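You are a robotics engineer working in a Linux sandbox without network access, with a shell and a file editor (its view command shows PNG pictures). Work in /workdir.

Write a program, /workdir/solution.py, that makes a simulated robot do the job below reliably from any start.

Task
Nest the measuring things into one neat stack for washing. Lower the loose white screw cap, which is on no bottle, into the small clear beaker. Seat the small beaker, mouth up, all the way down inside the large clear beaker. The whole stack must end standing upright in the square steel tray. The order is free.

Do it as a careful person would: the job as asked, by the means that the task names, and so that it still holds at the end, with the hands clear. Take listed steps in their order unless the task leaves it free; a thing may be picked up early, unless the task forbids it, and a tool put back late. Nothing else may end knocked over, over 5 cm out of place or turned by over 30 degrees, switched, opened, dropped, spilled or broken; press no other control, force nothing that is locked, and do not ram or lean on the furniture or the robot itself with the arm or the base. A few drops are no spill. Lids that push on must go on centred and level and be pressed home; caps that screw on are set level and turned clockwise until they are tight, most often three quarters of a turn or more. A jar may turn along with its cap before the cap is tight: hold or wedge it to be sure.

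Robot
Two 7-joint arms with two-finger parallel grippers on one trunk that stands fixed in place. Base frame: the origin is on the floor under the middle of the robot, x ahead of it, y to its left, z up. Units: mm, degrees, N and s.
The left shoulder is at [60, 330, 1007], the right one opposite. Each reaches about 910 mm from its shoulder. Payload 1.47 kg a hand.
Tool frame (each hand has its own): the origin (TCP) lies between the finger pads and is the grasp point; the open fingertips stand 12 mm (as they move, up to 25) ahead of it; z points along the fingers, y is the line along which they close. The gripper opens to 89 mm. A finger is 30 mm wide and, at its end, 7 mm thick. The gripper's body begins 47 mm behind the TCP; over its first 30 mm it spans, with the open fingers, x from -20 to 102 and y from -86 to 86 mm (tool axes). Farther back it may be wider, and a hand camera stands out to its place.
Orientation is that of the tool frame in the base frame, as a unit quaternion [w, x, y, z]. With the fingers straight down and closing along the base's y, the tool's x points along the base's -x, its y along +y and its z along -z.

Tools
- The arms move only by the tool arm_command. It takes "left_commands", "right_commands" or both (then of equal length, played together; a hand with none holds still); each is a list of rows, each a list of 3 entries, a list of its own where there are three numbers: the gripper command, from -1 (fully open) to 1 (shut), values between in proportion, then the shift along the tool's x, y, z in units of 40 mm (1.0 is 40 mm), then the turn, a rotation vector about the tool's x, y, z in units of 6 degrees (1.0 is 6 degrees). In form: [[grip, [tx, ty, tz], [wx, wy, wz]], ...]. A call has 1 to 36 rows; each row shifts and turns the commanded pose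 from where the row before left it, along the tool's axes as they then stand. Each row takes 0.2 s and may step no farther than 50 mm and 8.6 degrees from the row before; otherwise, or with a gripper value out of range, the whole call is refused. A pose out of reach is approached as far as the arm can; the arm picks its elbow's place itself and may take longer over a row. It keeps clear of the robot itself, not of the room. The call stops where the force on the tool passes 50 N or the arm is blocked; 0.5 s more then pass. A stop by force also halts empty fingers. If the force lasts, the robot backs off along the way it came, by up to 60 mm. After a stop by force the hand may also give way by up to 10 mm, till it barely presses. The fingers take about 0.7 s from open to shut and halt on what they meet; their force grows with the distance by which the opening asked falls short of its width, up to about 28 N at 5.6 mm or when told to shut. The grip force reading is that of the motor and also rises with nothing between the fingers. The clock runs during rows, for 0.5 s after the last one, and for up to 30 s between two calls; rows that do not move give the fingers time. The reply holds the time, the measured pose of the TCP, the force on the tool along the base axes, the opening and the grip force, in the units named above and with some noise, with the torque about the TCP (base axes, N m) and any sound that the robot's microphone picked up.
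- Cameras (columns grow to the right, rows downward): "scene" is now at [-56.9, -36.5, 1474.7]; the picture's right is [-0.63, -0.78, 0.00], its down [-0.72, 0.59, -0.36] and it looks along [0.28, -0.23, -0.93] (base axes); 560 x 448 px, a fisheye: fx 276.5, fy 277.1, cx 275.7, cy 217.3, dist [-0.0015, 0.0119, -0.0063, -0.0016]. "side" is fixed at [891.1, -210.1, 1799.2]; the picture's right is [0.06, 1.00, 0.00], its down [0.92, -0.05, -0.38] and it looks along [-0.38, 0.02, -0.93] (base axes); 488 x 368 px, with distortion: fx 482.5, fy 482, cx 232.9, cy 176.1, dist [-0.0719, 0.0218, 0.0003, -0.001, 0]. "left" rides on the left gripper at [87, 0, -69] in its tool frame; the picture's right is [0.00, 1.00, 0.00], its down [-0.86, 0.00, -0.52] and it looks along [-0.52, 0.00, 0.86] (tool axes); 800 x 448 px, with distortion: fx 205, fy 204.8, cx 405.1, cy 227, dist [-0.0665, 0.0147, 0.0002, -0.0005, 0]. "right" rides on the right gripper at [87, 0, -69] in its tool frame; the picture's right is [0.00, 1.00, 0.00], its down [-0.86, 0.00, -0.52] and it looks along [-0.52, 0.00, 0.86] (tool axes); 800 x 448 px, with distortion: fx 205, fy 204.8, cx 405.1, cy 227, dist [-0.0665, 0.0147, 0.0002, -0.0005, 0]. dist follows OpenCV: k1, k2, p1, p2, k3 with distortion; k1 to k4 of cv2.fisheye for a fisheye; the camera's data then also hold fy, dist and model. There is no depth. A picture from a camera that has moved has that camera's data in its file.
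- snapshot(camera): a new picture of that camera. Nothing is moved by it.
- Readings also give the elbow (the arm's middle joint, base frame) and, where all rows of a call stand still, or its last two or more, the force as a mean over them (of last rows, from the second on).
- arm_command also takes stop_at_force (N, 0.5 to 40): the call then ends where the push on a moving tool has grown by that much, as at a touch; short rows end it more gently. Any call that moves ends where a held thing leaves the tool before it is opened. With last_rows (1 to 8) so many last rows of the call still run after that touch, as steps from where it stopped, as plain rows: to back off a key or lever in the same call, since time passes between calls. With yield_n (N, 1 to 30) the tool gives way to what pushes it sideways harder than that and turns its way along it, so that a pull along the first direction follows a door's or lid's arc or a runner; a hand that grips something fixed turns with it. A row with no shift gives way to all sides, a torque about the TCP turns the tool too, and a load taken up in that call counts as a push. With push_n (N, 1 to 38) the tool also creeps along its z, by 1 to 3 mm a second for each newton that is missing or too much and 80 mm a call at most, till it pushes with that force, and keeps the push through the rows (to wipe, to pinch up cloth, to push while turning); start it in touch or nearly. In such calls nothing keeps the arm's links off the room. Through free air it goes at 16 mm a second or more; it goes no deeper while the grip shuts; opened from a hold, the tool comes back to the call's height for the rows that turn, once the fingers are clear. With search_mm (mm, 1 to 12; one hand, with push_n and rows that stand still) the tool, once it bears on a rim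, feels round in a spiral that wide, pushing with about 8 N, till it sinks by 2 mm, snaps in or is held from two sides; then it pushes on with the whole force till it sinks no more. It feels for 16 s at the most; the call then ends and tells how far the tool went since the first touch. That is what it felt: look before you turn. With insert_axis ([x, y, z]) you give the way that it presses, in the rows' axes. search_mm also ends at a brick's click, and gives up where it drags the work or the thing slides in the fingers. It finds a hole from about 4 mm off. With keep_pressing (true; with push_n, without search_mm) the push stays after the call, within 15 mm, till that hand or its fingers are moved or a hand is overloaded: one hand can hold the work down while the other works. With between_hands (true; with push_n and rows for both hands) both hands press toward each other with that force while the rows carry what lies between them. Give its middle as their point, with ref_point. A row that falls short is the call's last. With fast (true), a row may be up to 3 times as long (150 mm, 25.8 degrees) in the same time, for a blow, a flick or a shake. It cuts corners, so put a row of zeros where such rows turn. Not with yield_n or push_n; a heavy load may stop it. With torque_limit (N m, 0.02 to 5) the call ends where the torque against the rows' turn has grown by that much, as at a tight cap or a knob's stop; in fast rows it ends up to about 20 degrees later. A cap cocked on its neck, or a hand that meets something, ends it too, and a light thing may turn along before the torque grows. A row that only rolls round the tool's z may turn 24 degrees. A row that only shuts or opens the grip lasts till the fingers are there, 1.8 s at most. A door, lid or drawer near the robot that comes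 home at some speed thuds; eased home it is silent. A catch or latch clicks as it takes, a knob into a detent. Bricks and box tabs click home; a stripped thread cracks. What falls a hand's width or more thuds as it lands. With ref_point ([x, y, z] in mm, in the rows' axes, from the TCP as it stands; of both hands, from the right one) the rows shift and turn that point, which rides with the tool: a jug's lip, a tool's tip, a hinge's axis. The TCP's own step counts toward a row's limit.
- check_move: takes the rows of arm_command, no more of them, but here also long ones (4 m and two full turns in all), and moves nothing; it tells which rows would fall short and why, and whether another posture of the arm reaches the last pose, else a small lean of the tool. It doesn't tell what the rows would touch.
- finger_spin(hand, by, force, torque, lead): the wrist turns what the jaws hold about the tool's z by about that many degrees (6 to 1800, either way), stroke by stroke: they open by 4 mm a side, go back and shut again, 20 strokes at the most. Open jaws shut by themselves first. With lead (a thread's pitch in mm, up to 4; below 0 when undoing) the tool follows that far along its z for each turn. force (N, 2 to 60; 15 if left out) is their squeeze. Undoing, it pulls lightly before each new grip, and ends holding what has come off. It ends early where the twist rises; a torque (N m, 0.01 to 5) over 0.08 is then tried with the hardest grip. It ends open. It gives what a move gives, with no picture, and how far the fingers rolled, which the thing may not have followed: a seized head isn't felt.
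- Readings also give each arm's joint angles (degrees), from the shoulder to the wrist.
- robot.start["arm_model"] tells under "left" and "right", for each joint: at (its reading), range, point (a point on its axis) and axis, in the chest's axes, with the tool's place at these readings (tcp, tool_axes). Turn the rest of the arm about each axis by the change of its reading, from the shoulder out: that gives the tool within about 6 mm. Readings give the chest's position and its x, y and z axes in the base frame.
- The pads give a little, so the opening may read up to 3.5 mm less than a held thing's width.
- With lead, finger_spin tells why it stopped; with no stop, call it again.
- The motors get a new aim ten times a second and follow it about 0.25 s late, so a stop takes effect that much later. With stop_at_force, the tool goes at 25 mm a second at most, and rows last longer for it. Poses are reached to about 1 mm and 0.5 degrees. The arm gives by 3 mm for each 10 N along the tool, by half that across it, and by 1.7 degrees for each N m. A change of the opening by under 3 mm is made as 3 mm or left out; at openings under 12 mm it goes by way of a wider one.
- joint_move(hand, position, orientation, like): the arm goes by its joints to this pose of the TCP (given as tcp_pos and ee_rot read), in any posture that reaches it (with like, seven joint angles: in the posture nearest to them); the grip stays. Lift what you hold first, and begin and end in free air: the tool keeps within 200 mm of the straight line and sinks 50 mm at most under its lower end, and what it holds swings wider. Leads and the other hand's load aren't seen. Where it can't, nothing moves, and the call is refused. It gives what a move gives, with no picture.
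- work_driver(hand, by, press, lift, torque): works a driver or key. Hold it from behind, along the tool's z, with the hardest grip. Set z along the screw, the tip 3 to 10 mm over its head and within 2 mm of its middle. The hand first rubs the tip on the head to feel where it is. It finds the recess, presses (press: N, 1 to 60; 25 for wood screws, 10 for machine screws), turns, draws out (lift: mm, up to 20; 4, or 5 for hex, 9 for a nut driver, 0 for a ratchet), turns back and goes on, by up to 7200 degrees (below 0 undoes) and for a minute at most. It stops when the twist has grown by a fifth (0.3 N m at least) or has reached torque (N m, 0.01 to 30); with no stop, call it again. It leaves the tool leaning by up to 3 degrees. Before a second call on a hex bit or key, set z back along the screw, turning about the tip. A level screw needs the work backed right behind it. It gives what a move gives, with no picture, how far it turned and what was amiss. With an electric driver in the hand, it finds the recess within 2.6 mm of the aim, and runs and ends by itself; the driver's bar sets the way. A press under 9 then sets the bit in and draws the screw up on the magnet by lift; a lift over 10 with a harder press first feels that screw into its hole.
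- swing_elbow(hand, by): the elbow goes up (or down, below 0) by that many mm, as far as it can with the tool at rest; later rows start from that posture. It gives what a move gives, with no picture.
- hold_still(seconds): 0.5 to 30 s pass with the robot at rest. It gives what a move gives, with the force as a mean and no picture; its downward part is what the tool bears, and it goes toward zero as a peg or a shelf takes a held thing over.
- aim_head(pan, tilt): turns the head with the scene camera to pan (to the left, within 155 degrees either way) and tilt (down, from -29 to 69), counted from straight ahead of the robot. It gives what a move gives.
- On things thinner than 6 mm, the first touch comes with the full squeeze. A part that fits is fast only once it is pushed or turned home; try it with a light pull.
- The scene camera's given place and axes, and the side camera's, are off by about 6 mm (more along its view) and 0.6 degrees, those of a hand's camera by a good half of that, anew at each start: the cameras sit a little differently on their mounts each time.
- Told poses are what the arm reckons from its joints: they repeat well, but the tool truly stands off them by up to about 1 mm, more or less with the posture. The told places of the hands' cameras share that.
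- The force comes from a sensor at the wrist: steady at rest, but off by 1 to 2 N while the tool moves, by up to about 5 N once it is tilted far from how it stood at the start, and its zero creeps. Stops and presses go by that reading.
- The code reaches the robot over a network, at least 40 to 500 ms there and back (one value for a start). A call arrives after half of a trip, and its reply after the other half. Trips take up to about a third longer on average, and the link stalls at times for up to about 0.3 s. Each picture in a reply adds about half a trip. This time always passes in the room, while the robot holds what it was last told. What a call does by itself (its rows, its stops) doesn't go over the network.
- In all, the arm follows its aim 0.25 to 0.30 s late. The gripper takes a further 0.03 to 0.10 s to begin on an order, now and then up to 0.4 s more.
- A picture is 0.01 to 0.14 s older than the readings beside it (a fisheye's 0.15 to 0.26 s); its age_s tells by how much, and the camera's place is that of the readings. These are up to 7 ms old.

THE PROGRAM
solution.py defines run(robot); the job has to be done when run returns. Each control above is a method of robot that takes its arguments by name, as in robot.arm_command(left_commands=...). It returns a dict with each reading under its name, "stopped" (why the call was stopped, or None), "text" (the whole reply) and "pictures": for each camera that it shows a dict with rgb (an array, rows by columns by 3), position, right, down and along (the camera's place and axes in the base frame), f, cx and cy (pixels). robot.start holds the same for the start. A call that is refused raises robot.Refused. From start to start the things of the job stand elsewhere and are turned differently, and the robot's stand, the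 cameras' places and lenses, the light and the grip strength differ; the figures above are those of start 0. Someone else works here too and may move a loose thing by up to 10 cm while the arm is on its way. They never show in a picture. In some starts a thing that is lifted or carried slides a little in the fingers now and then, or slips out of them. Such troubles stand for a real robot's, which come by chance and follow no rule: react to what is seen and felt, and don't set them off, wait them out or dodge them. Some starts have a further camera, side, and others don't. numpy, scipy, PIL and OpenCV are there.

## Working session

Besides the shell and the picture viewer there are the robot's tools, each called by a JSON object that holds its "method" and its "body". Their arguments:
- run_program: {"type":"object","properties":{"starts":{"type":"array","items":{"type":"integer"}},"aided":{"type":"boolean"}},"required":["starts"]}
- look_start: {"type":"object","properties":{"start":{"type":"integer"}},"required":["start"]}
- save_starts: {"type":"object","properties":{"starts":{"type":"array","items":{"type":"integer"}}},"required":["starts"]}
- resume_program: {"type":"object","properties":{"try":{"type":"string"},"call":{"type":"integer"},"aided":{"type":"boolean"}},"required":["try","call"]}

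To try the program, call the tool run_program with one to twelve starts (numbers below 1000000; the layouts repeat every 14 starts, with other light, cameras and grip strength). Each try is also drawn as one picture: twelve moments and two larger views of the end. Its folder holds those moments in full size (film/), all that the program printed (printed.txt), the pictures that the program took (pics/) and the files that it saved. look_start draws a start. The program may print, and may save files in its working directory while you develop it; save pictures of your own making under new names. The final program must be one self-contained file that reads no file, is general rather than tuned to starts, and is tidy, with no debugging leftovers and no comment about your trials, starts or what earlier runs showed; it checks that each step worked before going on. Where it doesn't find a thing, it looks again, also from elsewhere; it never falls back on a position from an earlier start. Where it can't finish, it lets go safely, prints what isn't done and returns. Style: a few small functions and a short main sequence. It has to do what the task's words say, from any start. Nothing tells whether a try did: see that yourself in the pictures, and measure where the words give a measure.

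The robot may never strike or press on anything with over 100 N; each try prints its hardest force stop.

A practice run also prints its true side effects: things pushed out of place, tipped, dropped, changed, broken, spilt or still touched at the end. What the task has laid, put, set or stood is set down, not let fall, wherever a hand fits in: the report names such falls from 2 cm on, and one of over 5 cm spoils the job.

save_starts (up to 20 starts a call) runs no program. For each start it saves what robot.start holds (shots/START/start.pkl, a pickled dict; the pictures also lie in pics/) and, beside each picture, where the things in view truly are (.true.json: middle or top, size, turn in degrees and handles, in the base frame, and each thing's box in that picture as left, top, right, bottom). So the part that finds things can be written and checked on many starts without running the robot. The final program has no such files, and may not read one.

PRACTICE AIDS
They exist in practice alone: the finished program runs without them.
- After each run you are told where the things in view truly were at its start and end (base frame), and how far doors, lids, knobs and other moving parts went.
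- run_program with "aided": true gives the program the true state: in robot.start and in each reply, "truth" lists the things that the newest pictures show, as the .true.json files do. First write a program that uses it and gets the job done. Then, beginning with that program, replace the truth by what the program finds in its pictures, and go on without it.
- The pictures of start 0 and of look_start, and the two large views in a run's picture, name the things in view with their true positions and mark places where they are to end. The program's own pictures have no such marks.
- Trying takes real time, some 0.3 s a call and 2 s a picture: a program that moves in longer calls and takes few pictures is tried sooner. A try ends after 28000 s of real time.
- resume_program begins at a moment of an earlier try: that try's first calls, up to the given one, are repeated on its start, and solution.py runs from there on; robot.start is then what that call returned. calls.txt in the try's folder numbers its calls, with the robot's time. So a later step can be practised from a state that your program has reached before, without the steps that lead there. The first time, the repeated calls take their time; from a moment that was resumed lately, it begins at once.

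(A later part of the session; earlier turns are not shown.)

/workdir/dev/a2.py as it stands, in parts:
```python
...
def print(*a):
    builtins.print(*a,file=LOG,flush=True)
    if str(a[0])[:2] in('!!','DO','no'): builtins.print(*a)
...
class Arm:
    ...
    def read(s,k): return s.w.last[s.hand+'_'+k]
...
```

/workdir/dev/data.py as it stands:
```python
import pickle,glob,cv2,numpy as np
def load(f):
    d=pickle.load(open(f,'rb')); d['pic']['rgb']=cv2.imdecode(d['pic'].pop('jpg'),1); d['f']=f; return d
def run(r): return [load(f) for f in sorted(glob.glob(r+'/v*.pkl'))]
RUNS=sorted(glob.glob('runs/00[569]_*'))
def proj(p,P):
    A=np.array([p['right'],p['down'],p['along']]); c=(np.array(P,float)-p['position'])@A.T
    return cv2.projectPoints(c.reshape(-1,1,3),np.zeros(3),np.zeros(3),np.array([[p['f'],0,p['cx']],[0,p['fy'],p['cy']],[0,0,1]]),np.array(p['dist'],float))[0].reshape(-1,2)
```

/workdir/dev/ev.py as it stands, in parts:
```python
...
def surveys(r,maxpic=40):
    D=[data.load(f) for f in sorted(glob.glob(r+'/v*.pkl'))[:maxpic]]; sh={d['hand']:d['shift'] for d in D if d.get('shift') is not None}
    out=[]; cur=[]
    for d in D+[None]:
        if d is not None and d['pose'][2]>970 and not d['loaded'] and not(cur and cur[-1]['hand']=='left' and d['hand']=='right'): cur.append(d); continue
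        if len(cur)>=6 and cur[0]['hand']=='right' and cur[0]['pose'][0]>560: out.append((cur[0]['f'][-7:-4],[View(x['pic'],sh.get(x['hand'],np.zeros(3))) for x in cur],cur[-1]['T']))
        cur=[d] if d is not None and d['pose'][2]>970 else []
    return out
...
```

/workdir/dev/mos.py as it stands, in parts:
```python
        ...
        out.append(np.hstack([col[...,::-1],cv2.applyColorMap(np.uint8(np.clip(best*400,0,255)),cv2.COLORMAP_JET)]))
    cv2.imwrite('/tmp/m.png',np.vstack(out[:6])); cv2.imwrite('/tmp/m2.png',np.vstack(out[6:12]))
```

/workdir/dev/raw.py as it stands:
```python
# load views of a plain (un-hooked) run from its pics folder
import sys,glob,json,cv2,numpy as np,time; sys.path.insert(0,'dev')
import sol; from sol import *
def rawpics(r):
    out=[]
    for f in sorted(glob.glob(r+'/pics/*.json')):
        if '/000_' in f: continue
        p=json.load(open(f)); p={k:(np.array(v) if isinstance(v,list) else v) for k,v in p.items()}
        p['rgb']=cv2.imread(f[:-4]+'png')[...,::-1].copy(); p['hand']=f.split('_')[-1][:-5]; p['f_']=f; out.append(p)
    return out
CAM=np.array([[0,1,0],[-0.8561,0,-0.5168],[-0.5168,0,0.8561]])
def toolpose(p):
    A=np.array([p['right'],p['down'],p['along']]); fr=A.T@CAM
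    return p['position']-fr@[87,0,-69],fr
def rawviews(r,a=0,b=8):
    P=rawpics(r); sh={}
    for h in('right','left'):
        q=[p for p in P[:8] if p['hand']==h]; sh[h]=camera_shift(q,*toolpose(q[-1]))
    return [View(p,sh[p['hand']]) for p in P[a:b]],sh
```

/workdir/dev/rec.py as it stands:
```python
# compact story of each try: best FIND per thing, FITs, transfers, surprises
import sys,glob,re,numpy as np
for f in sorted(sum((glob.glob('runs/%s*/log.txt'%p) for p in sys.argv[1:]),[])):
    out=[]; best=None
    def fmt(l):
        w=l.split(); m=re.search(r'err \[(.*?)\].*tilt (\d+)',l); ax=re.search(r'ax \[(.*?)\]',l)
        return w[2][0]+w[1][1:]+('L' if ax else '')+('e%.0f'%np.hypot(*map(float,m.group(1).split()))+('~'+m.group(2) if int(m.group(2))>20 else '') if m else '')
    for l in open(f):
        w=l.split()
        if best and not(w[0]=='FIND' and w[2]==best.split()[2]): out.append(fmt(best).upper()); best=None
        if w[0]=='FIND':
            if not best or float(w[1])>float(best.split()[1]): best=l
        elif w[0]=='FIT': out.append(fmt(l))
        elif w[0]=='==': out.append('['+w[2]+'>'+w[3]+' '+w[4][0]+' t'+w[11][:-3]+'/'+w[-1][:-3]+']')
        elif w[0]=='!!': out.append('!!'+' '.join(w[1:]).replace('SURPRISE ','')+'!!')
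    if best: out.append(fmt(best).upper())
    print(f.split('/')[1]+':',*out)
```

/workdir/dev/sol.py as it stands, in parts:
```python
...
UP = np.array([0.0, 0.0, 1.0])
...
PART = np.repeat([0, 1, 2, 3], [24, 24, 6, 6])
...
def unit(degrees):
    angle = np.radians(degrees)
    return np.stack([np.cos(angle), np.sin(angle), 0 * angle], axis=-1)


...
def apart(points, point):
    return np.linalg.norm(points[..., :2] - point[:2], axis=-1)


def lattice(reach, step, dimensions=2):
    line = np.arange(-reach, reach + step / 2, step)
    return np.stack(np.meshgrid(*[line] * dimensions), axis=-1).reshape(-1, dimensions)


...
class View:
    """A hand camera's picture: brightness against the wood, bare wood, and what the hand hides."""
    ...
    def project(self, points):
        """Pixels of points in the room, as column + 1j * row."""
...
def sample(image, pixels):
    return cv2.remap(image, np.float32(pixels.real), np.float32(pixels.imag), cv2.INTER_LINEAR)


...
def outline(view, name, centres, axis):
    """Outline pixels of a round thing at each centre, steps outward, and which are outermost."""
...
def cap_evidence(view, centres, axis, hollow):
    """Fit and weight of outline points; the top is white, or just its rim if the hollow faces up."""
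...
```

{"method": "run_program", "body": {"starts": [36,37,38,39,40,41], "aided": true}}

```text
start 36: the program ran to its end; ended at 410 s after 172 calls; force stops 0; side effects: none; picture: runs/017_start36/film.png
truly, at the start (base frame, mm): spare screw cap middle [682.0, 421.0, 789.0], turned 20.0 degrees; beaker small top [635.0, 303.0, 784.0], turned 22.0 degrees; small beaker middle [635.0, 303.0, 808.0], turned 22.0 degrees; beaker top [654.0, 146.0, 784.0], turned -19.0 degrees; large beaker middle [654.0, 146.0, 824.0], turned -19.0 degrees; drip tray top [685.0, -177.0, 784.0], turned -107.0 degrees; drip tray middle [685.0, -177.0, 791.0], turned -107.0 degrees
truly, at the end (base frame, mm): spare screw cap middle [689.0, -183.0, 801.0], turned 40.0 degrees; beaker small top [688.0, -180.0, 792.0], turned 54.0 degrees; small beaker middle [688.0, -180.0, 816.0], turned 54.0 degrees; beaker top [688.0, -171.0, 788.0], turned -44.0 degrees; large beaker middle [688.0, -171.0, 828.0], turned -44.0 degrees; drip tray top [685.0, -177.0, 784.0], turned -107.0 degrees; round bottle middle [867.0, 211.0, 799.0], turned 2.0 degrees; drip tray middle [685.0, -177.0, 791.0], turned -107.0 degrees; round bottle middle [908.0, 67.0, 799.0], turned 103.0 degrees; round bottle middle [905.0, 211.0, 799.0], turned 2.0 degrees; round bottle middle [943.0, 212.0, 799.0], turned 1.0 degrees; treatment pump middle [918.0, 69.0, 799.0], turned 103.0 degrees; clear round bottle pump head middle [989.0, 85.0, 799.0], slid to -0.0 (shut 0.0, open 5.0); overcap middle [987.0, 85.0, 799.0], turned 103.0 degrees; round bottle middle [980.0, 214.0, 799.0], turned -179.0 degrees
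truly, parts that move: clear square bottle pump head slides from 0 (shut) to 5 (open) mm: -0 at the start, -0 to -0 on the way, -0 at the end; clear lotion sample bottle pump head slides from 0 (shut) to 5 (open) mm: -0 at the start, -0 to -0 on the way, -0 at the end; clear round bottle pump head slides from 0 (shut) to 5 (open) mm: -0 at the start, -0 to -0 on the way, -0 at the end; brown slim bottle pump head slides from 0 (shut) to 5 (open) mm: -0 at the start, -0 to -0 on the way, -0 at the end
Trouble: DEV tip.

start 37: the program ran to its end; ended at 487 s after 224 calls; force stops 0; side effects: none; picture: runs/017_start37/film.png
truly, at the start (base frame, mm): spare screw cap middle [717.0, 191.0, 789.0], turned -93.0 degrees; beaker small top [631.0, 8.0, 784.0], turned 18.0 degrees; small beaker middle [631.0, 8.0, 808.0], turned 18.0 degrees; beaker top [622.0, 276.0, 784.0], turned 26.0 degrees; large beaker middle [622.0, 276.0, 824.0], turned 26.0 degrees; drip tray top [615.0, -196.0, 784.0], turned -106.0 degrees; drip tray middle [615.0, -196.0, 791.0], turned -106.0 degrees
truly, at the end (base frame, mm): spare screw cap middle [615.0, -200.0, 801.0], turned -174.0 degrees; beaker small top [614.0, -199.0, 792.0], turned -94.0 degrees; small beaker middle [614.0, -199.0, 816.0], turned -94.0 degrees; beaker top [613.0, -189.0, 788.0], turned -17.0 degrees; large beaker middle [613.0, -189.0, 828.0], turned -17.0 degrees; drip tray top [615.0, -196.0, 784.0], turned -106.0 degrees; overcap middle [803.0, 485.0, 914.0], turned -78.0 degrees; clear square bottle pump head middle [803.0, 485.0, 916.0], slid to -0.0 (shut 0.0, open 5.0); short treatment pump middle [803.0, 485.0, 848.0], turned -78.0 degrees; square bottle middle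 [803.0, 485.0, 838.0], turned -78.0 degrees; overcap middle [890.0, 595.0, 946.0], turned -90.0 degrees; brown slim bottle pump head middle [890.0, 595.0, 948.0], slid to -0.0 (shut 0.0, open 5.0); medium treatment pump middle [890.0, 595.0, 864.0], turned -90.0 degrees; slim bottle middle [885.0, 525.0, 854.0], turned -90.0 degrees; slim bottle middle [890.0, 595.0, 854.0], turned -90.0 degrees; overcap middle [806.0, 737.0, 797.0], turned 2.0 degrees
truly, parts that move: clear square bottle pump head slides from 0 (shut) to 5 (open) mm: -0 at the start, -0 to -0 on the way, -0 at the end; clear lotion sample bottle pump head slides from 0 (shut) to 5 (open) mm: -0 at the start, -0 to -0 on the way, -0 at the end; clear round bottle pump head slides from 0 (shut) to 5 (open) mm: -0 at the start, -0 to -0 on the way, -0 at the end; brown slim bottle pump head slides from 0 (shut) to 5 (open) mm: -0 at the start, -0 to -0 on the way, -0 at the end; first spare pump head slides from 0 (shut) to 5 (open) mm: -0 at the start, -0 to -0 on the way, -0 at the end
Trouble: the cap is not where it should be.
Trouble: DEV tip.

start 38: the program ran to its end; ended at 1133 s after 490 calls; force stops 0; side effects: none; picture: runs/017_start38/film.png
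truly, at the start (base frame, mm): spare screw cap middle [666.0, 253.0, 789.0], turned 47.0 degrees; beaker small top [594.0, 299.0, 784.0], turned 175.0 degrees; small beaker middle [594.0, 299.0, 808.0], turned 175.0 degrees; beaker top [663.0, 118.0, 784.0], turned -114.0 degrees; large beaker middle [663.0, 118.0, 824.0], turned -114.0 degrees; drip tray top [631.0, -193.0, 784.0], turned -49.0 degrees; drip tray middle [631.0, -193.0, 791.0], turned -49.0 degrees
truly, at the end (base frame, mm): spare screw cap middle [561.0, 18.0, 797.0], turned -96.0 degrees; beaker small top [559.0, 21.0, 788.0], turned 139.0 degrees; small beaker middle [559.0, 21.0, 812.0], turned 139.0 degrees; beaker top [559.0, 31.0, 784.0], turned -138.0 degrees; large beaker middle [559.0, 31.0, 824.0], turned -138.0 degrees; drip tray top [631.0, -193.0, 784.0], turned -49.0 degrees; overcap middle [803.0, 485.0, 914.0], turned -78.0 degrees; clear square bottle pump head middle [803.0, 485.0, 916.0], slid to -0.0 (shut 0.0, open 5.0); short treatment pump middle [803.0, 485.0, 848.0], turned -78.0 degrees; square bottle middle [803.0, 485.0, 838.0], turned -78.0 degrees; overcap middle [890.0, 595.0, 946.0], turned -90.0 degrees; brown slim bottle pump head middle [890.0, 595.0, 948.0], slid to -0.0 (shut 0.0, open 5.0); medium treatment pump middle [890.0, 595.0, 864.0], turned -90.0 degrees; slim bottle middle [885.0, 525.0, 854.0], turned -90.0 degrees; slim bottle middle [890.0, 595.0, 854.0], turned -90.0 degrees; overcap middle [806.0, 737.0, 797.0], turned 2.0 degrees
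truly, parts that move: clear square bottle pump head slides from 0 (shut) to 5 (open) mm: -0 at the start, -0 to -0 on the way, -0 at the end; clear lotion sample bottle pump head slides from 0 (shut) to 5 (open) mm: -0 at the start, -0 to -0 on the way, -0 at the end; clear round bottle pump head slides from 0 (shut) to 5 (open) mm: -0 at the start, -0 to -0 on the way, -0 at the end; first spare pump head slides from 0 (shut) to 5 (open) mm: -0 at the start, -0 to -0 on the way, -0 at the end; brown slim bottle pump head slides from 0 (shut) to 5 (open) mm: -0 at the start, -0 to -0 on the way, -0 at the end; third spare pump head slides from 0 (shut) to 5 (open) mm: -0 at the start, -0 to -0 on the way, -0 at the end
Trouble: the thing slipped out of the fingers.
Trouble: the cap is not where it should be.
Trouble: DEV host gone.
Trouble: no hand can bring the cap to the small beaker.
Trouble: no hand can bring the cap to the small beaker.
Trouble: no hand can bring the cap to the small beaker.
Trouble: no hand can bring the cap to the small beaker.
Trouble: no hand can bring the cap to the small beaker.
Not done: the cap is not known to be in the small beaker.
Not done: the large beaker is not known to be in the tray.

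start 39: the program ran to its end; ended at 283 s after 131 calls; force stops 0; side effects: none; picture: runs/017_start39/film.png
truly, at the start (base frame, mm): spare screw cap middle [570.0, 359.0, 789.0], turned 82.0 degrees; beaker small top [600.0, 165.0, 784.0], turned -70.0 degrees; small beaker middle [600.0, 165.0, 808.0], turned -70.0 degrees; beaker top [697.0, 250.0, 784.0], turned 109.0 degrees; large beaker middle [697.0, 250.0, 824.0], turned 109.0 degrees; drip tray top [617.0, -164.0, 784.0], turned 26.0 degrees; drip tray middle [617.0, -164.0, 791.0], turned 26.0 degrees
truly, at the end (base frame, mm): spare screw cap middle [621.0, -160.0, 801.0], turned 31.0 degrees; beaker small top [623.0, -162.0, 792.0], turned -100.0 degrees; small beaker middle [623.0, -162.0, 816.0], turned -100.0 degrees; beaker top [625.0, -156.0, 788.0], turned 74.0 degrees; large beaker middle [625.0, -156.0, 828.0], turned 74.0 degrees; drip tray top [617.0, -164.0, 784.0], turned 26.0 degrees; round bottle middle [817.0, 161.0, 799.0], turned 2.0 degrees; round bottle middle [855.0, 161.0, 799.0], turned 2.0 degrees; round bottle middle [858.0, 16.0, 799.0], turned 103.0 degrees; drip tray middle [617.0, -164.0, 791.0], turned 26.0 degrees; round bottle middle [893.0, 162.0, 799.0], turned 1.0 degrees; treatment pump middle [868.0, 19.0, 799.0], turned 103.0 degrees; round bottle middle [930.0, 164.0, 799.0], turned -179.0 degrees; clear round bottle pump head middle [939.0, 35.0, 799.0], slid to -0.0 (shut 0.0, open 5.0); overcap middle [937.0, 34.0, 799.0], turned 103.0 degrees; stirring paddle middle [785.0, -473.0, 784.0], turned -87.0 degrees
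truly, parts that move: clear square bottle pump head slides from 0 (shut) to 5 (open) mm: -0 at the start, -0 to -0 on the way, -0 at the end; clear lotion sample bottle pump head slides from 0 (shut) to 5 (open) mm: -0 at the start, -0 to -0 on the way, -0 at the end; clear round bottle pump head slides from 0 (shut) to 5 (open) mm: -0 at the start, -0 to -0 on the way, -0 at the end; first spare pump head slides from 0 (shut) to 5 (open) mm: -0 at the start, -0 to -0 on the way, -0 at the end
Trouble: DEV tip.

start 40: the program ran to its end; ended at 372 s after 188 calls; force stops 0; side effects: none; picture: runs/017_start40/film.png
truly, at the start (base frame, mm): spare screw cap middle [667.0, 226.0, 789.0], turned 107.0 degrees; beaker small top [656.0, 138.0, 784.0], turned -73.0 degrees; small beaker middle [656.0, 138.0, 808.0], turned -73.0 degrees; beaker top [702.0, -28.0, 784.0], turned 164.0 degrees; large beaker middle [702.0, -28.0, 824.0], turned 164.0 degrees; drip tray top [658.0, -259.0, 784.0], turned -169.0 degrees
truly, at the end (base frame, mm): spare screw cap middle [656.0, -270.0, 801.0], turned 111.0 degrees; beaker small top [654.0, -267.0, 792.0], turned -95.0 degrees; small beaker middle [654.0, -267.0, 816.0], turned -95.0 degrees; beaker top [655.0, -257.0, 788.0], turned 86.0 degrees; large beaker middle [655.0, -257.0, 828.0], turned 86.0 degrees; drip tray top [658.0, -259.0, 784.0], turned -169.0 degrees; round bottle middle [817.0, 161.0, 799.0], turned 2.0 degrees; round bottle middle [858.0, 17.0, 799.0], turned 103.0 degrees; round bottle middle [855.0, 161.0, 799.0], turned 2.0 degrees; round bottle middle [893.0, 162.0, 799.0], turned 1.0 degrees; treatment pump middle [868.0, 19.0, 799.0], turned 103.0 degrees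; drip tray middle [658.0, -259.0, 791.0], turned -169.0 degrees; round bottle middle [930.0, 164.0, 799.0], turned -179.0 degrees; clear round bottle pump head middle [939.0, 35.0, 799.0], slid to -0.0 (shut 0.0, open 5.0); overcap middle [937.0, 35.0, 799.0], turned 103.0 degrees; short treatment pump middle [803.0, 485.0, 848.0], turned -78.0 degrees
truly, parts that move: clear square bottle pump head slides from 0 (shut) to 5 (open) mm: -0 at the start, -0 to -0 on the way, -0 at the end; clear lotion sample bottle pump head slides from 0 (shut) to 5 (open) mm: -0 at the start, -0 to -0 on the way, -0 at the end; clear round bottle pump head slides from 0 (shut) to 5 (open) mm: -0 at the start, -0 to -0 on the way, -0 at the end; first spare pump head slides from 0 (shut) to 5 (open) mm: -0 at the start, -0 to -0 on the way, -0 at the end; brown slim bottle pump head slides from 0 (shut) to 5 (open) mm: -0 at the start, -0 to -0 on the way, -0 at the end
Trouble: the cap is not where it should be.
Trouble: DEV host gone.

start 41: the program ran to its end; ended at 334 s after 160 calls; force stops 0; side effects: none; picture: runs/017_start41/film.png
truly, at the start (base frame, mm): spare screw cap middle [540.0, 424.0, 789.0], turned -5.0 degrees; beaker small top [613.0, 234.0, 784.0], turned -107.0 degrees; small beaker middle [613.0, 234.0, 808.0], turned -107.0 degrees; beaker top [573.0, 104.0, 784.0], turned 120.0 degrees; large beaker middle [573.0, 104.0, 824.0], turned 120.0 degrees; drip tray top [564.0, -122.0, 784.0], turned 176.0 degrees; drip tray middle [564.0, -122.0, 791.0], turned 176.0 degrees
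truly, at the end (base frame, mm): spare screw cap middle [574.0, -125.0, 801.0], turned -72.0 degrees; beaker small top [574.0, -122.0, 792.0], turned -154.0 degrees; small beaker middle [574.0, -122.0, 816.0], turned -154.0 degrees; beaker top [569.0, -115.0, 788.0], turned 100.0 degrees; large beaker middle [569.0, -115.0, 828.0], turned 100.0 degrees; drip tray top [564.0, -122.0, 784.0], turned 176.0 degrees; overcap middle [753.0, 435.0, 914.0], turned -78.0 degrees; clear square bottle pump head middle [753.0, 435.0, 916.0], slid to -0.0 (shut 0.0, open 5.0); short treatment pump middle [753.0, 435.0, 848.0], turned -78.0 degrees; overcap middle [840.0, 545.0, 946.0], turned -90.0 degrees; brown slim bottle pump head middle [840.0, 545.0, 948.0], slid to -0.0 (shut 0.0, open 5.0); medium treatment pump middle [840.0, 545.0, 864.0], turned -90.0 degrees; square bottle middle [753.0, 435.0, 838.0], turned -78.0 degrees; slim bottle middle [840.0, 545.0, 854.0], turned -90.0 degrees; overcap middle [756.0, 687.0, 797.0], turned 2.0 degrees; first spare pump head middle [756.0, 685.0, 797.0], slid to -0.0 (shut 0.0, open 5.0)
truly, parts that move: clear square bottle pump head slides from 0 (shut) to 5 (open) mm: -0 at the start, -0 to -0 on the way, -0 at the end; brown slim bottle pump head slides from 0 (shut) to 5 (open) mm: -0 at the start, -0 to -0 on the way, -0 at the end; clear lotion sample bottle pump head slides from 0 (shut) to 5 (open) mm: -0 at the start, -0 to -0 on the way, -0 at the end; clear round bottle pump head slides from 0 (shut) to 5 (open) mm: -0 at the start, -0 to -0 on the way, -0 at the end; brown large bottle pump head slides from 0 (shut) to 5 (open) mm: -0 at the start, -0 to -0 on the way, -0 at the end; first spare pump head slides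 from 0 (shut) to 5 (open) mm: -0 at the start, -0 to -0 on the way, -0 at the end; scale tare key slides from 0 (shut) to 2 (open) mm: -0 at the start, -0 to -0 on the way, -0 at the end; third spare pump head slides from 0 (shut) to 5 (open) mm: -0 at the start, -0 to -0 on the way, -0 at the end
Trouble: DEV host gone.
```

```bash
cd /workdir; python3 dev/rec.py 017 | cut -c1-900; grep -E 'FIND|FIT' runs/017_start38/log.txt | grep -E 'cap|small' | sed -n 38,62p | cut -c1-140
```

```text
017_start36: !!DEV kind ('tip', 'small')!! T.83E1 L.72E0 S.75E1 C.86E3 [cap>small l t0/0] c.90e2 s.84e1 s.86e1 c.79e0 !!DEV push 285!! !!DEV tip!! T.84E0 L.70E1 S.80LE2~88 [small>None l t10/75] s.66Le1~88 s.53e8 T.84E3 L.69E0 S.74E2 C.82E1 [small>large l t0/0] s.82e1 l.75e0 l.79e1 s.94e0 c.62e0 [large>tray r t20/20] l.89e2 t.60e7 t.80e2 l.90e2 s.06e1 c.82e3 !!DEV end survey!! T.80E2 L.73E2 S.69E2 C.73E3 !!DEV nested ['cap', 'small', 'large']!!
017_start37: !!DEV kind ('tip', 'small')!! T.65E2 L.63E2 S.64E2 C.86E4 [cap>small l t0/0] c.11e62 !!the cap is not where it should be!! T.65E5 L.61E2 S.64E1 C.89E3 [cap>small l t0/0] c.87e2 s.87e0 s.87e2 c.80e3 !!DEV push 135!! !!DEV tip!! T.66E4 L.63E2 S.69LE1~88 [small>None r t0/75] s.83Le0~88 s.85e4 T.65E3 L.62E2 S.81E2 C.77E2 [small>large l t0/0] s.81e2 l.84e1 l.83e1 s.91e1 c.72e2 [large>tray l t20/20] l.90e1 t.49e7 t.44e10 l.73e3 s.77e4 c.55e11 !!DEV end survey!! T.64E2 L.46E2 !!the large beaker was not found!! T.65E4 L.48E3 S.57E4 !!DEV nested ['large']!!
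017_start38: !!DEV kind ('host', 'large')!! T.71E5 L.65E3 S.68E2 C.90E3 [cap>small l t0/0] c.81e3 !!the thing slipped out of the fingers!! T.70E5 L.65E4 S.64E2 C.68E2~177 [cap>small l t0/0] c.08e92~180 !!the cap is not where it should be!! T.71E5 L.64E3 S.65E2 C.51E16~180 !!the cap was not found!! T.74E5 L.59E3 S.71E2 C.50E14~180 [cap>small l t0/0] c.86e17~180 s.88e3 s.73e3 c.59Le18~180 [small>large l t0/0] s.80e3 l.78e2 l.71e2 s.71e3 c.49Le19~180 [large>tray r t20/20] l.89e2 !!DEV host gone!! T.70E4 L.63E3 S.62E4 C.44E326~180 !!the cap was not found!! T.74E4 L.58E3 S.59E4 C.47LE724~180 [large>None l t0/0] l.79e3 l.72e2 s.72e2 !!no hand can bring the cap to the small beaker!! T.70E4 L.72E1 S.78E2 C.43E292~180 !!the cap was not found!! T.74E5 L.69E2 S.72E2 C.46LE666~180 [large>None r t0/0] l.77e1 l.73e0 s.87e2 !!no hand can bring the cap to the small beaker!! T.70E4 L.67E2 S.61E2 C.45E375
017_start39: !!DEV kind ('tip', 'small')!! T.72E3 L.65E4 S.73E3 C.89E5 [cap>small l t0/0] c.85e3 s.76e1 s.86e3 c.74e3 !!DEV push 345!! !!DEV tip!! T.72E3 L.63E4 S.76E3 C.80E5 [small>large l t0/0] s.88e1 l.78e2 l.74e2 s.95e3 c.55e3 [large>tray l t20/20] l.88e1 t.52e9 t.63e2 l.74e4 s.88e3 c.61e9 !!DEV end survey!! T.71E3 L.72E2 S.93E2 C.80E3 !!DEV nested ['cap', 'small', 'large']!!
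017_start40: !!DEV kind ('host', 'large')!! T.79E4 L.66E1 S.79E2 C.89E3 [cap>small l t0/0] c.07e78 !!the cap is not where it should be!! T.79E2 L.71E1 S.78E2 C.88E2 [cap>small l t0/0] c.83e2 s.88e0 s.85e1 c.76e2 [large>None r t10/10] l.91e1 !!DEV host gone!! T.79E4 L.69E1 S.78E2 C.71E3 [large>None r t10/10] l.90e1 l.76e0 [small>large l t0/0] s.85e2 l.79e1 l.73e1 s.91e2 c.65e3 [large>tray r t0/0] l.82e1 t.55e3 t.70e4 l.91e2 s.91e2 c.73e2 !!DEV end survey!! T.75E4 L.74E2 S.74E2 C.62E4 !!DEV nested ['cap', 'small', 'large']!!
017_start41: !!DEV kind ('host', 'small')!! T.73E2 L.63E0 S.58E2 C.82E3 [cap>small l t0/0] c.89e3 s.81e2 s.85e1 c.76e2 [small>large l t0/0] s.85e2 !!DEV host gone!! T.73E2 L.63E0 S.65E0 C.75E2 [small>large l t0/0] s.84e1 l.81e0 l.81e2 s.89e2 c.68e3 [large>tray r t0/0] l.80e1 t.58e7 t.66e8 l.89e1 s.15e1 c.79e1 !!DEV end survey!! T.73E3 L.57E1 S.50E1 !!the small beaker was not found!! T.75E2 L.64E1 S.57E1 C.73E2 !!DEV nested ['cap', 'small', 'large']!!
  FIND 0.33 cap [639.2 115.6 793. ] ax up err [-67.8 -89.4] dz 4 tilt 180
  FIND 0.46 cap [ 822.7 -596.   793.5] ax [ 0.26 -0.97 -0.  ] err [ 115.7 -801. ] dz 4 tilt 180
  FIND 0.43 cap [ 816.6 -620.4  793.5] ax [ 0.5  -0.87 -0.  ] err [ 109.6 -825.4] dz 4 tilt 180
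  FIND 0.46 cap [ 761.8 -197.1  789. ] ax up err [  54.8 -402.1] dz 0 tilt 180
  FIND 0.50 cap [715.5 193.6 789. ] ax up err [  8.5 -11.4] dz 0 tilt 180
  FIT 0.86 cap [719.2 193.2 789. ] ax up err [ 12.2 -11.8] dz 0 tilt 180
  FIT 0.88 small [593.  296.6 808. ] ax up err [-1.  -2.4] dz 0 tilt 0
  FIT 0.73 small [591.4 299.2 808. ] ax up err [-2.6  0.2] dz 0 tilt 0
  FIT 0.59 cap [578.8 295.  797.5] ax [0.97 0.26 0.  ] err [-17.2  -5. ] dz 4 tilt 180
  FIT 0.80 small [590.8 297.7 808. ] ax up err [-3.2 -1.3] dz 0 tilt 0
  FIT 0.71 small [659.5 111.7 812. ] ax up err [-2.5 -0.3] dz 0 tilt 0
  FIT 0.49 cap [647.5 102.7 801.5] ax [0.97 0.26 0.  ] err [-17.5  -7.3] dz 4 tilt 180
  FIND 0.31 small [656.5 137.9 812. ] ax up err [-2.5 25.9] dz 0 tilt 0
  FIND 0.30 small [ 700.2 -412.4  808. ] ax up err [  41.1 -524.4] dz -4 tilt 0
  FIND 0.31 small [ 837.2 -598.3  808. ] ax up err [ 178.2 -710.3] dz -4 tilt 0
  FIND 0.44 small [ 837.4 -613.4  808. ] ax up err [ 178.4 -725.4] dz -4 tilt 0
  FIND 0.62 small [655.9 109.7 812. ] ax up err [-3.1 -2.3] dz 0 tilt 0
  FIND 0.56 small [ 526.6 -315.8  801.2] ax [-1. -0. -0.] err [-132.4 -427.8] dz -11 tilt 0
  FIND 0.53 small [665.5 120.5 805.2] ax [0.47 0.88 0.  ] err [6.5 8.5] dz -7 tilt 0
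  FIND 0.56 small [652.2 118.7 805.2] ax [-0.89  0.45  0.  ] err [-6.8  6.7] dz -7 tilt 0
  FIND 0.56 small [ 526.6 -315.8  801.2] ax [-1. -0. -0.] err [-132.4 -427.8] dz -11 tilt 0
  FIND 0.60 small [651.8 113.9 805.2] ax [-0.98  0.17  0.  ] err [-7.1  1.9] dz -7 tilt 0
  FIND 0.32 cap [644.1  98.4 797. ] ax up err [-16.9 -11.6] dz 0 tilt 180
  FIND 0.41 cap [ 820.8 -595.1  793.5] ax [ 0.5  -0.87 -0.  ] err [ 159.8 -705.1] dz -4 tilt 180
  FIND 0.36 cap [632.1 116.9 793. ] ax up err [-28.9   6.9] dz -4 tilt 180
```

```bash
cd /workdir && cat > dev/crop.py <<'EOF'
# crop.py THING HALF run:pic,pic ...  -> /tmp/m.png
import sys; sys.path.insert(0,'dev')
from raw import *
import data
k=sys.argv[1]; H=int(sys.argv[2]); tiles=[]
for a in sys.argv[3:]:
    r,ns=a.split(':'); r=glob.glob('runs/'+r)[0]
    for n in ns.split(','):
        d=data.load(r+'/v%03d.pkl'%int(n)); v=View(d['pic'],d['shift'] if d.get('shift') is not None else np.zeros(3))
        if ',' in k: c=np.array(eval(k),float)
        else: T=d['T'][k]; c=np.r_[T['xy'],T['z']]
        px=v.project(np.array([c]))[0]; im=cv2.getRectSubPix(d['pic']['rgb'][...,::-1].copy(),(2*H,2*H),(float(np.clip(px.real,0,799)),float(np.clip(px.imag,0,447))))
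        im=cv2.resize(im,(256,256),interpolation=cv2.INTER_CUBIC); cv2.putText(im,'%s:%s'%(r[-2:],n),(2,14),0,.5,(0,255,0)); tiles.append(im)
while len(tiles)%6: tiles.append(tiles[0]*0)
cv2.imwrite('/tmp/m.png',np.vstack([np.hstack(tiles[i:i+6]) for i in range(0,len(tiles),6)]))
EOF
grep -E '^  pic|==' runs/017_start38/log.txt | cut -c1-60 | awk '/==/{print; next} {printf "%s ",$2}' | head -8; grep -E '^  pic|==' runs/016_start32/log.txt | cut -c1-60 | awk '/==/{print; next} {printf "%s ",$2}'; python3 dev/crop.py cap 45 017_start38:24,25,33,35,36,38 016_start32:18,20,21,23,24,26 016_start33:29,30,32,33,35,35
```

```text
1 2 3 4 5 6 7 8 == TRANSFER cap small left cost 3.5 [663.0, 254.0, 813.0, -3
9 10 11 12 13 14 15 16 17 == TRANSFER cap small left cost 5.5 [653.0, 258.0, 813.0, -7
18 19 20 21 22 23 24 25 26 27 28 29 30 31 32 == TRANSFER cap small left cost 17.0 [715.0, 194.0, 813.0, 7
33 34 35 == TRANSFER small large left cost 0.5 [584.0, 313.0, 842.0, 
36 37 38 == TRANSFER large tray right cost 20.0 [658.0, 120.0, 856.0,
39 40 41 42 43 44 45 46 47 48 49 50 51 52 53 == TRANSFER large None left cost 0.0 [653.0, 118.0, 856.0, -
54 55 56 57 58 59 60 61 62 63 64 65 66 67 68 69 == TRANSFER large None right cost 0.0 [561.0, 30.0, 856.0, 1
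70 71 72 73 74 75 76 77 78 79 80 81 82 83 84 85 == TRANSFER large None right cost 0.0 [558.0, 129.0, 856.0, 
1 2 3 4 5 6 7 8 == TRANSFER cap small left cost 0.5 [579.0, 156.0, 813.0, -1
9 10 11 12 13 14 15 16 17 == TRANSFER cap small left cost 2.8 [589.0, 159.0, 813.0, -1
18 19 20 == TRANSFER small large left cost 0.0 [622.0, 389.0, 842.0, 
21 22 23 == TRANSFER large tray left cost 20.0 [611.0, 285.0, 856.0, 
24 25 26 
```

View /tmp/m.png

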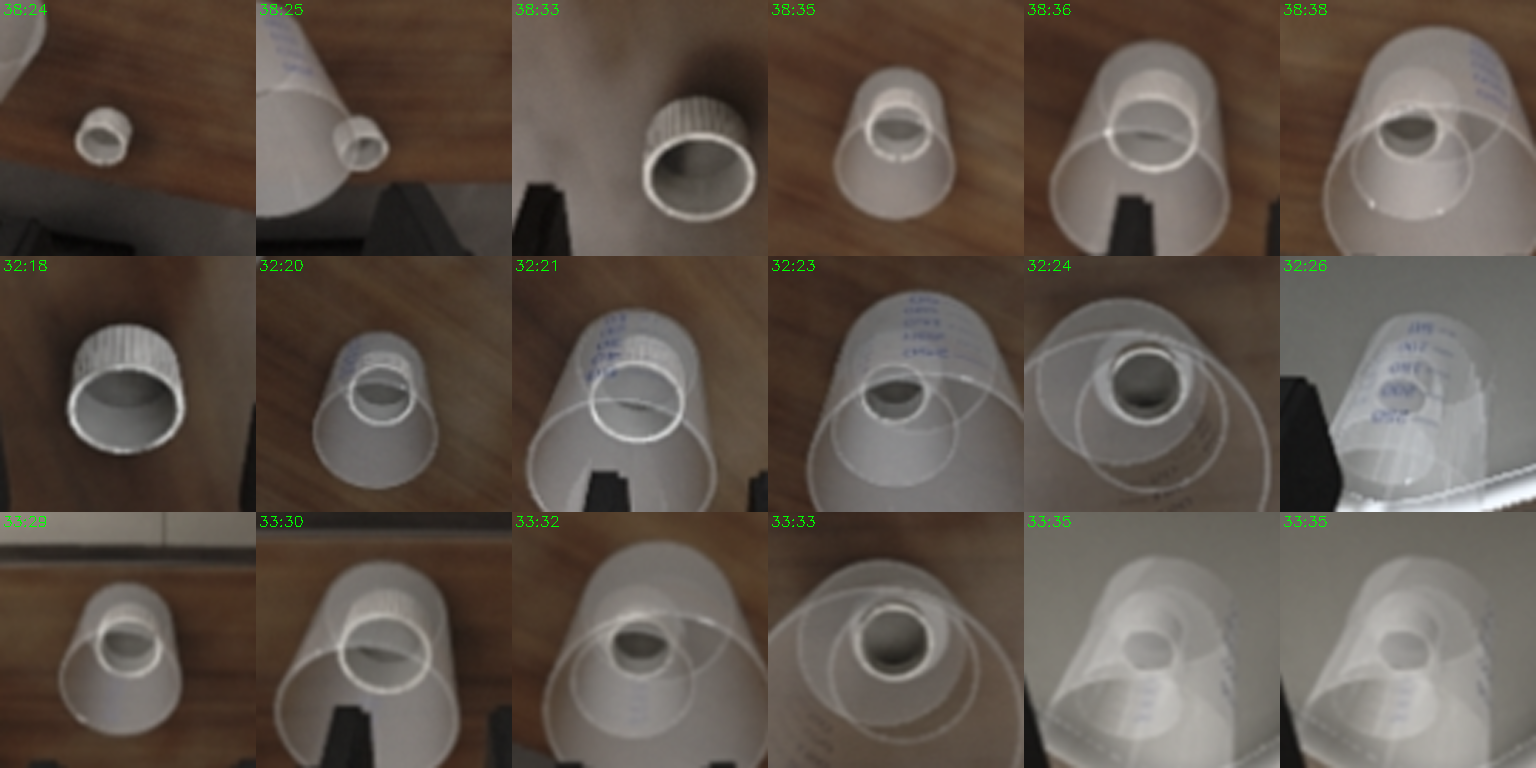

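```bash
cd /workdir && cat > /tmp/a.py <<'EOF'
import sys,pickle; sys.path.insert(0,'dev')
from ev import *
def pooled(views,centres,ev):
    total,count=0,.15
    for v in views:
        fit,w=ev(v); n=(250/np.linalg.norm(centres-v.eye,axis=1))**2
        total=total+n*(fit*w).mean(-1); count=count+n*w.mean(-1)
    return total/count
PAR=[(.2,.3,1),(.1,.15,1),(.06,.1,1),(.1,.15,0),(.06,.1,0),(.03,.1,0)]
def hol(view,centres):
    pixels,out,outermost=outline(view,'cap',centres,UP)
    deep,inner,rim,outer=(sample(view.light,pixels+s*out) for s in(-3,-2,-.7,2)); w=sample(view.clear,pixels)
    line=rim-(deep+outer)/2; line2=rim-np.maximum(deep,outer)
    return np.array([np.tanh(np.where(PART==0,(line if m else line2)/a,(inner-outer)/b)) for a,b,m in PAR]),w*(outermost|(PART==0))
def at(V,xy,z,reach):
    C=np.c_[xy+lattice(reach,1),np.full((2*reach+1)**2,z)]; C=C[apart(C,xy)<=reach]
    h=pooled(V,C,lambda v:hol(v,C)).max(1)
    up=pooled(V,C,lambda v:cap_evidence(v,C,UP,0)).max(); C2=C+4.5*UP
    ly=max(pooled(V,C2,lambda v:cap_evidence(v,C2,a,0)).max() for a in unit(np.arange(0,180,30)))
    return np.r_[h,up,ly]
G=np.mgrid[-640:640:3,450:890:3][::-1].reshape(2,-1).T.astype(float)
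def job(r):
    res=[]
    for n,V,T in surveys(r):
        V=V[:8]
        if 'cap' not in T or T['small']['tilt']>20: continue
        inside=apart(T['cap']['xy'],T['small']['xy'])<15
        if T['cap']['tilt']>150 and not inside: res.append(('survey flipped bench',r,at(V,T['cap']['xy'],789,5)))
        res.append(('survey '+(('in %d'%(round(T['cap']['tilt']/90)*90)) if inside else 'empty'),r,at(V,T['small']['xy'],T['small']['z']-15,9)))
        if n=='001' and int(r[-2:])%2:
            front=min(t['xy'][0] for t in T.values()); g=G[(G[:,0]<front+230)&(apart(G,T['cap']['xy'])>20)]; C=np.c_[g,np.full(len(g),789.)]
            res.append(('survey false',r,np.r_[np.max([pooled(V,c,lambda v:hol(v,c)).max(1) for c in np.array_split(C,50)],0),0,0]))
    for f in sorted(glob.glob(r+'/v*.pkl'))[:38]:
        d=data.load(f); T=d['T']
        if 'cap' not in T or 'small' not in T or T['small']['tilt']>20 or d.get('shift') is None or d['loaded'] or d['pose'][2]>960 or apart(d['pose'],T['small']['xy'])>130: continue
        inside=apart(T['cap']['xy'],T['small']['xy'])<15
        res.append(('single '+(('in %d'%(round(T['cap']['tilt']/90)*90)) if inside else 'empty'),r,at([View(d['pic'],d['shift'])],T['small']['xy'],T['small']['z']-15,9)))
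    return res
with Pool(2) as p: R=sum(p.map(job,sorted(glob.glob('runs/01[2-46-7]_*'))),[])
np.set_printoptions(precision=2,suppress=True,linewidth=150); print(PAR,'up ly')
for k in sorted({r[0] for r in R}):
    a=np.array([r[2] for r in R if r[0]==k]); print(k.ljust(22),len(a),'\n   min',a.min(0),'\n   med',np.median(a,0),'\n   max',a.max(0))
EOF
OMP_NUM_THREADS=1 OPENBLAS_NUM_THREADS=1 timeout 570 python3 /tmp/a.py
```

```text
[(0.2, 0.3, 1), (0.1, 0.15, 1), (0.06, 0.1, 1), (0.1, 0.15, 0), (0.06, 0.1, 0), (0.03, 0.1, 0)] up ly
single empty           16 
   min [0.1  0.18 0.23 0.06 0.07 0.07 0.   0.  ] 
   med [0.3  0.37 0.4  0.25 0.26 0.23 0.18 0.21] 
   max [0.44 0.5  0.54 0.31 0.29 0.28 0.35 0.36]
single in 0            52 
   min [0.16 0.25 0.31 0.11 0.12 0.06 0.34 0.3 ] 
   med [0.41 0.57 0.66 0.26 0.26 0.24 0.75 0.7 ] 
   max [0.54 0.69 0.77 0.34 0.34 0.32 0.83 0.79]
single in 180          17 
   min [0.12 0.21 0.29 0.03 0.04 0.   0.02 0.07] 
   med [0.36 0.5  0.57 0.32 0.4  0.42 0.19 0.22] 
   max [0.64 0.83 0.89 0.78 0.86 0.88 0.45 0.41]
single in 90           11 
   min [0.13 0.24 0.32 0.12 0.14 0.1  0.35 0.37] 
   med [0.29 0.39 0.49 0.21 0.24 0.22 0.5  0.55] 
   max [0.45 0.58 0.66 0.3  0.28 0.3  0.72 0.79]
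survey empty           36 
   min [0.23 0.29 0.31 0.13 0.12 0.1  0.07 0.06] 
   med [0.33 0.41 0.46 0.2  0.19 0.15 0.18 0.18] 
   max [0.4  0.48 0.53 0.24 0.24 0.22 0.41 0.43]
survey false           10 
   min [0.29 0.36 0.41 0.17 0.16 0.12 0.   0.  ] 
   med [0.34 0.42 0.46 0.21 0.2  0.17 0.   0.  ] 
   max [0.38 0.48 0.54 0.25 0.23 0.19 0.   0.  ]
survey flipped bench   6 
   min [ 0.12  0.14  0.14 -0.07 -0.1  -0.12  0.01  0.03] 
   med [0.65 0.7  0.71 0.45 0.47 0.48 0.03 0.16] 
   max [0.83 0.87 0.88 0.72 0.74 0.75 0.24 0.33]
survey in 0            9 
   min [0.14 0.22 0.27 0.08 0.08 0.02 0.4  0.35] 
   med [0.41 0.51 0.55 0.15 0.14 0.11 0.74 0.69] 
   max [0.48 0.63 0.69 0.22 0.21 0.19 0.82 0.73]
survey in 90           3 
   min [0.4  0.51 0.57 0.16 0.14 0.1  0.65 0.69] 
   med [0.4  0.56 0.65 0.16 0.15 0.1  0.66 0.7 ] 
   max [0.49 0.63 0.7  0.27 0.25 0.21 0.72 0.79]
```

```bash
cd /workdir && python3 - <<'EOF'
s=open('/tmp/a.py').read()
s=s[:s.index('G=np.mgrid')].replace("PAR=[(.2,.3,1),(.1,.15,1),(.06,.1,1),(.1,.15,0),(.06,.1,0),(.03,.1,0)]","PAR=[(.06,.1,1),(.06,.1,0),(.03,.1,0),(.06,9,0)]")
s+='''
np.set_printoptions(precision=2,suppress=True,linewidth=150)
def job(r):
    res=[]
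    for f in sorted(glob.glob(r+'/v*.pkl'))[:38]:
        d=data.load(f); T=d['T']
        if 'cap' not in T or 'small' not in T or T['small']['tilt']>20 or d.get('shift') is None or d['loaded'] or d['pose'][2]>960 or apart(d['pose'],T['small']['xy'])>130: continue
        if apart(T['cap']['xy'],T['small']['xy'])>15: continue
        a=at([View(d['pic'],d['shift'])],T['small']['xy'],T['small']['z']-15,9)
        if T['cap']['tilt']>150 or a[-2:].max()<.5: res.append('%s %s tilt %d z %d %s'%(r[5:],f[-7:-4],T['cap']['tilt'],T['small']['z'],a))
    return res
with Pool(2) as p: print(*sum(p.map(job,sorted(glob.glob('runs/01[2-46-7]_*'))),[]),sep='\\n')
S=surveys('runs/017_start38',90)
for (n,V,T),(xy,z) in zip(S[1:6],[((653,258),789),((719,193),789),((656,110),797),((556,22),797),((556,120),797)]):
    print(n,len(V),at(V[:8],np.array(xy,float),z,10),at(V,np.array(xy,float),z,10))
for r in ('runs/016_start32','runs/016_start33','runs/016_start34','runs/014_start29'):
    for n,V,T in surveys(r):
        if T['cap']['tilt']>150: print(r,n,at(V[:8],T['cap']['xy'],789,5))
'''
open('/tmp/b.py','w').write(s)
EOF
OMP_NUM_THREADS=1 OPENBLAS_NUM_THREADS=1 timeout 570 python3 /tmp/b.py
```

```text
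012_start22 032 tilt 90 z 812 [ 0.4   0.14  0.12 -0.04  0.46  0.48]
012_start22 035 tilt 90 z 816 [ 0.32  0.19  0.19 -0.02  0.35  0.37]
012_start23 032 tilt 90 z 812 [ 0.43  0.21  0.17 -0.07  0.43  0.41]
012_start24 026 tilt 90 z 816 [ 0.49  0.24  0.23 -0.05  0.45  0.44]
014_start31 024 tilt 0 z 812 [ 0.46  0.26  0.24 -0.08  0.48  0.47]
014_start31 027 tilt 0 z 816 [ 0.4   0.22  0.22 -0.02  0.47  0.45]
016_start32 020 tilt 180 z 808 [0.82 0.8  0.82 0.42 0.17 0.34]
016_start32 021 tilt 180 z 808 [0.89 0.86 0.88 0.45 0.32 0.35]
016_start32 023 tilt 180 z 812 [0.57 0.4  0.42 0.26 0.19 0.1 ]
016_start32 024 tilt 180 z 812 [0.32 0.1  0.11 0.24 0.03 0.2 ]
016_start33 029 tilt 180 z 808 [0.78 0.77 0.78 0.42 0.37 0.22]
016_start33 030 tilt 180 z 808 [0.88 0.85 0.87 0.45 0.45 0.38]
016_start33 032 tilt 180 z 812 [0.51 0.21 0.23 0.06 0.06 0.15]
016_start33 033 tilt 180 z 812 [0.39 0.2  0.23 0.32 0.02 0.24]
016_start33 035 tilt 180 z 816 [ 0.29  0.15  0.1  -0.02  0.21  0.21]
016_start34 029 tilt 180 z 808 [0.81 0.76 0.8  0.38 0.2  0.31]
016_start34 032 tilt 180 z 808 [0.86 0.82 0.85 0.44 0.3  0.31]
016_start34 034 tilt 180 z 812 [0.45 0.09 0.11 0.1  0.08 0.09]
016_start34 035 tilt 180 z 812 [0.34 0.04 0.   0.02 0.05 0.07]
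016_start34 037 tilt 180 z 816 [0.41 0.1  0.14 0.06 0.08 0.15]
016_start35 021 tilt 0 z 808 [ 0.42  0.2   0.13 -0.12  0.42  0.49]
016_start35 028 tilt 0 z 816 [ 0.36  0.15  0.12 -0.05  0.48  0.49]
017_start36 032 tilt 0 z 812 [ 0.44  0.28  0.27 -0.1   0.5   0.46]
017_start36 035 tilt 0 z 816 [ 0.4   0.27  0.26 -0.06  0.46  0.42]
017_start38 035 tilt 180 z 808 [0.81 0.78 0.81 0.41 0.19 0.34]
017_start38 036 tilt 180 z 808 [0.88 0.86 0.88 0.45 0.23 0.41]
017_start38 038 tilt 180 z 812 [0.53 0.27 0.32 0.17 0.05 0.07]
017_start39 022 tilt 0 z 812 [ 0.46  0.31  0.32 -0.01  0.44  0.41]
017_start39 025 tilt 0 z 816 [ 0.4   0.22  0.17 -0.05  0.34  0.3 ]
017_start40 035 tilt 0 z 812 [ 0.4   0.25  0.23 -0.05  0.42  0.4 ]
017_start40 037 tilt 0 z 816 [ 0.31  0.12  0.06 -0.1   0.41  0.4 ]
017_start41 024 tilt 0 z 812 [ 0.4   0.29  0.28 -0.02  0.42  0.38]
017_start41 026 tilt 0 z 816 [ 0.4   0.25  0.2  -0.07  0.45  0.44]
010 8 [0.71 0.49 0.51 0.12 0.19 0.27] [0.71 0.49 0.51 0.12 0.19 0.27]
019 8 [ 0.68  0.33  0.34 -0.02  0.18  0.26] [ 0.68  0.33  0.34 -0.02  0.18  0.26]
040 8 [ 0.31  0.1   0.06 -0.06  0.21  0.19] [ 0.31  0.1   0.06 -0.06  0.21  0.19]
056 8 [ 0.29 -0.01 -0.    0.02  0.05  0.13] [ 0.29 -0.01 -0.    0.02  0.05  0.13]
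072 8 [ 0.22  0.02 -0.03  0.04  0.11  0.1 ] [ 0.22  0.02 -0.03  0.04  0.11  0.1 ]
runs/016_start32 010 [0.88 0.74 0.75 0.36 0.01 0.11]
runs/016_start33 019 [0.87 0.68 0.68 0.29 0.24 0.33]
runs/014_start29 012 [0.67 0.38 0.39 0.08 0.02 0.12]
runs/014_start29 022 [0.68 0.45 0.46 0.12 0.04 0.16]
runs/014_start29 033 [0.71 0.46 0.46 0.11 0.03 0.16]
```

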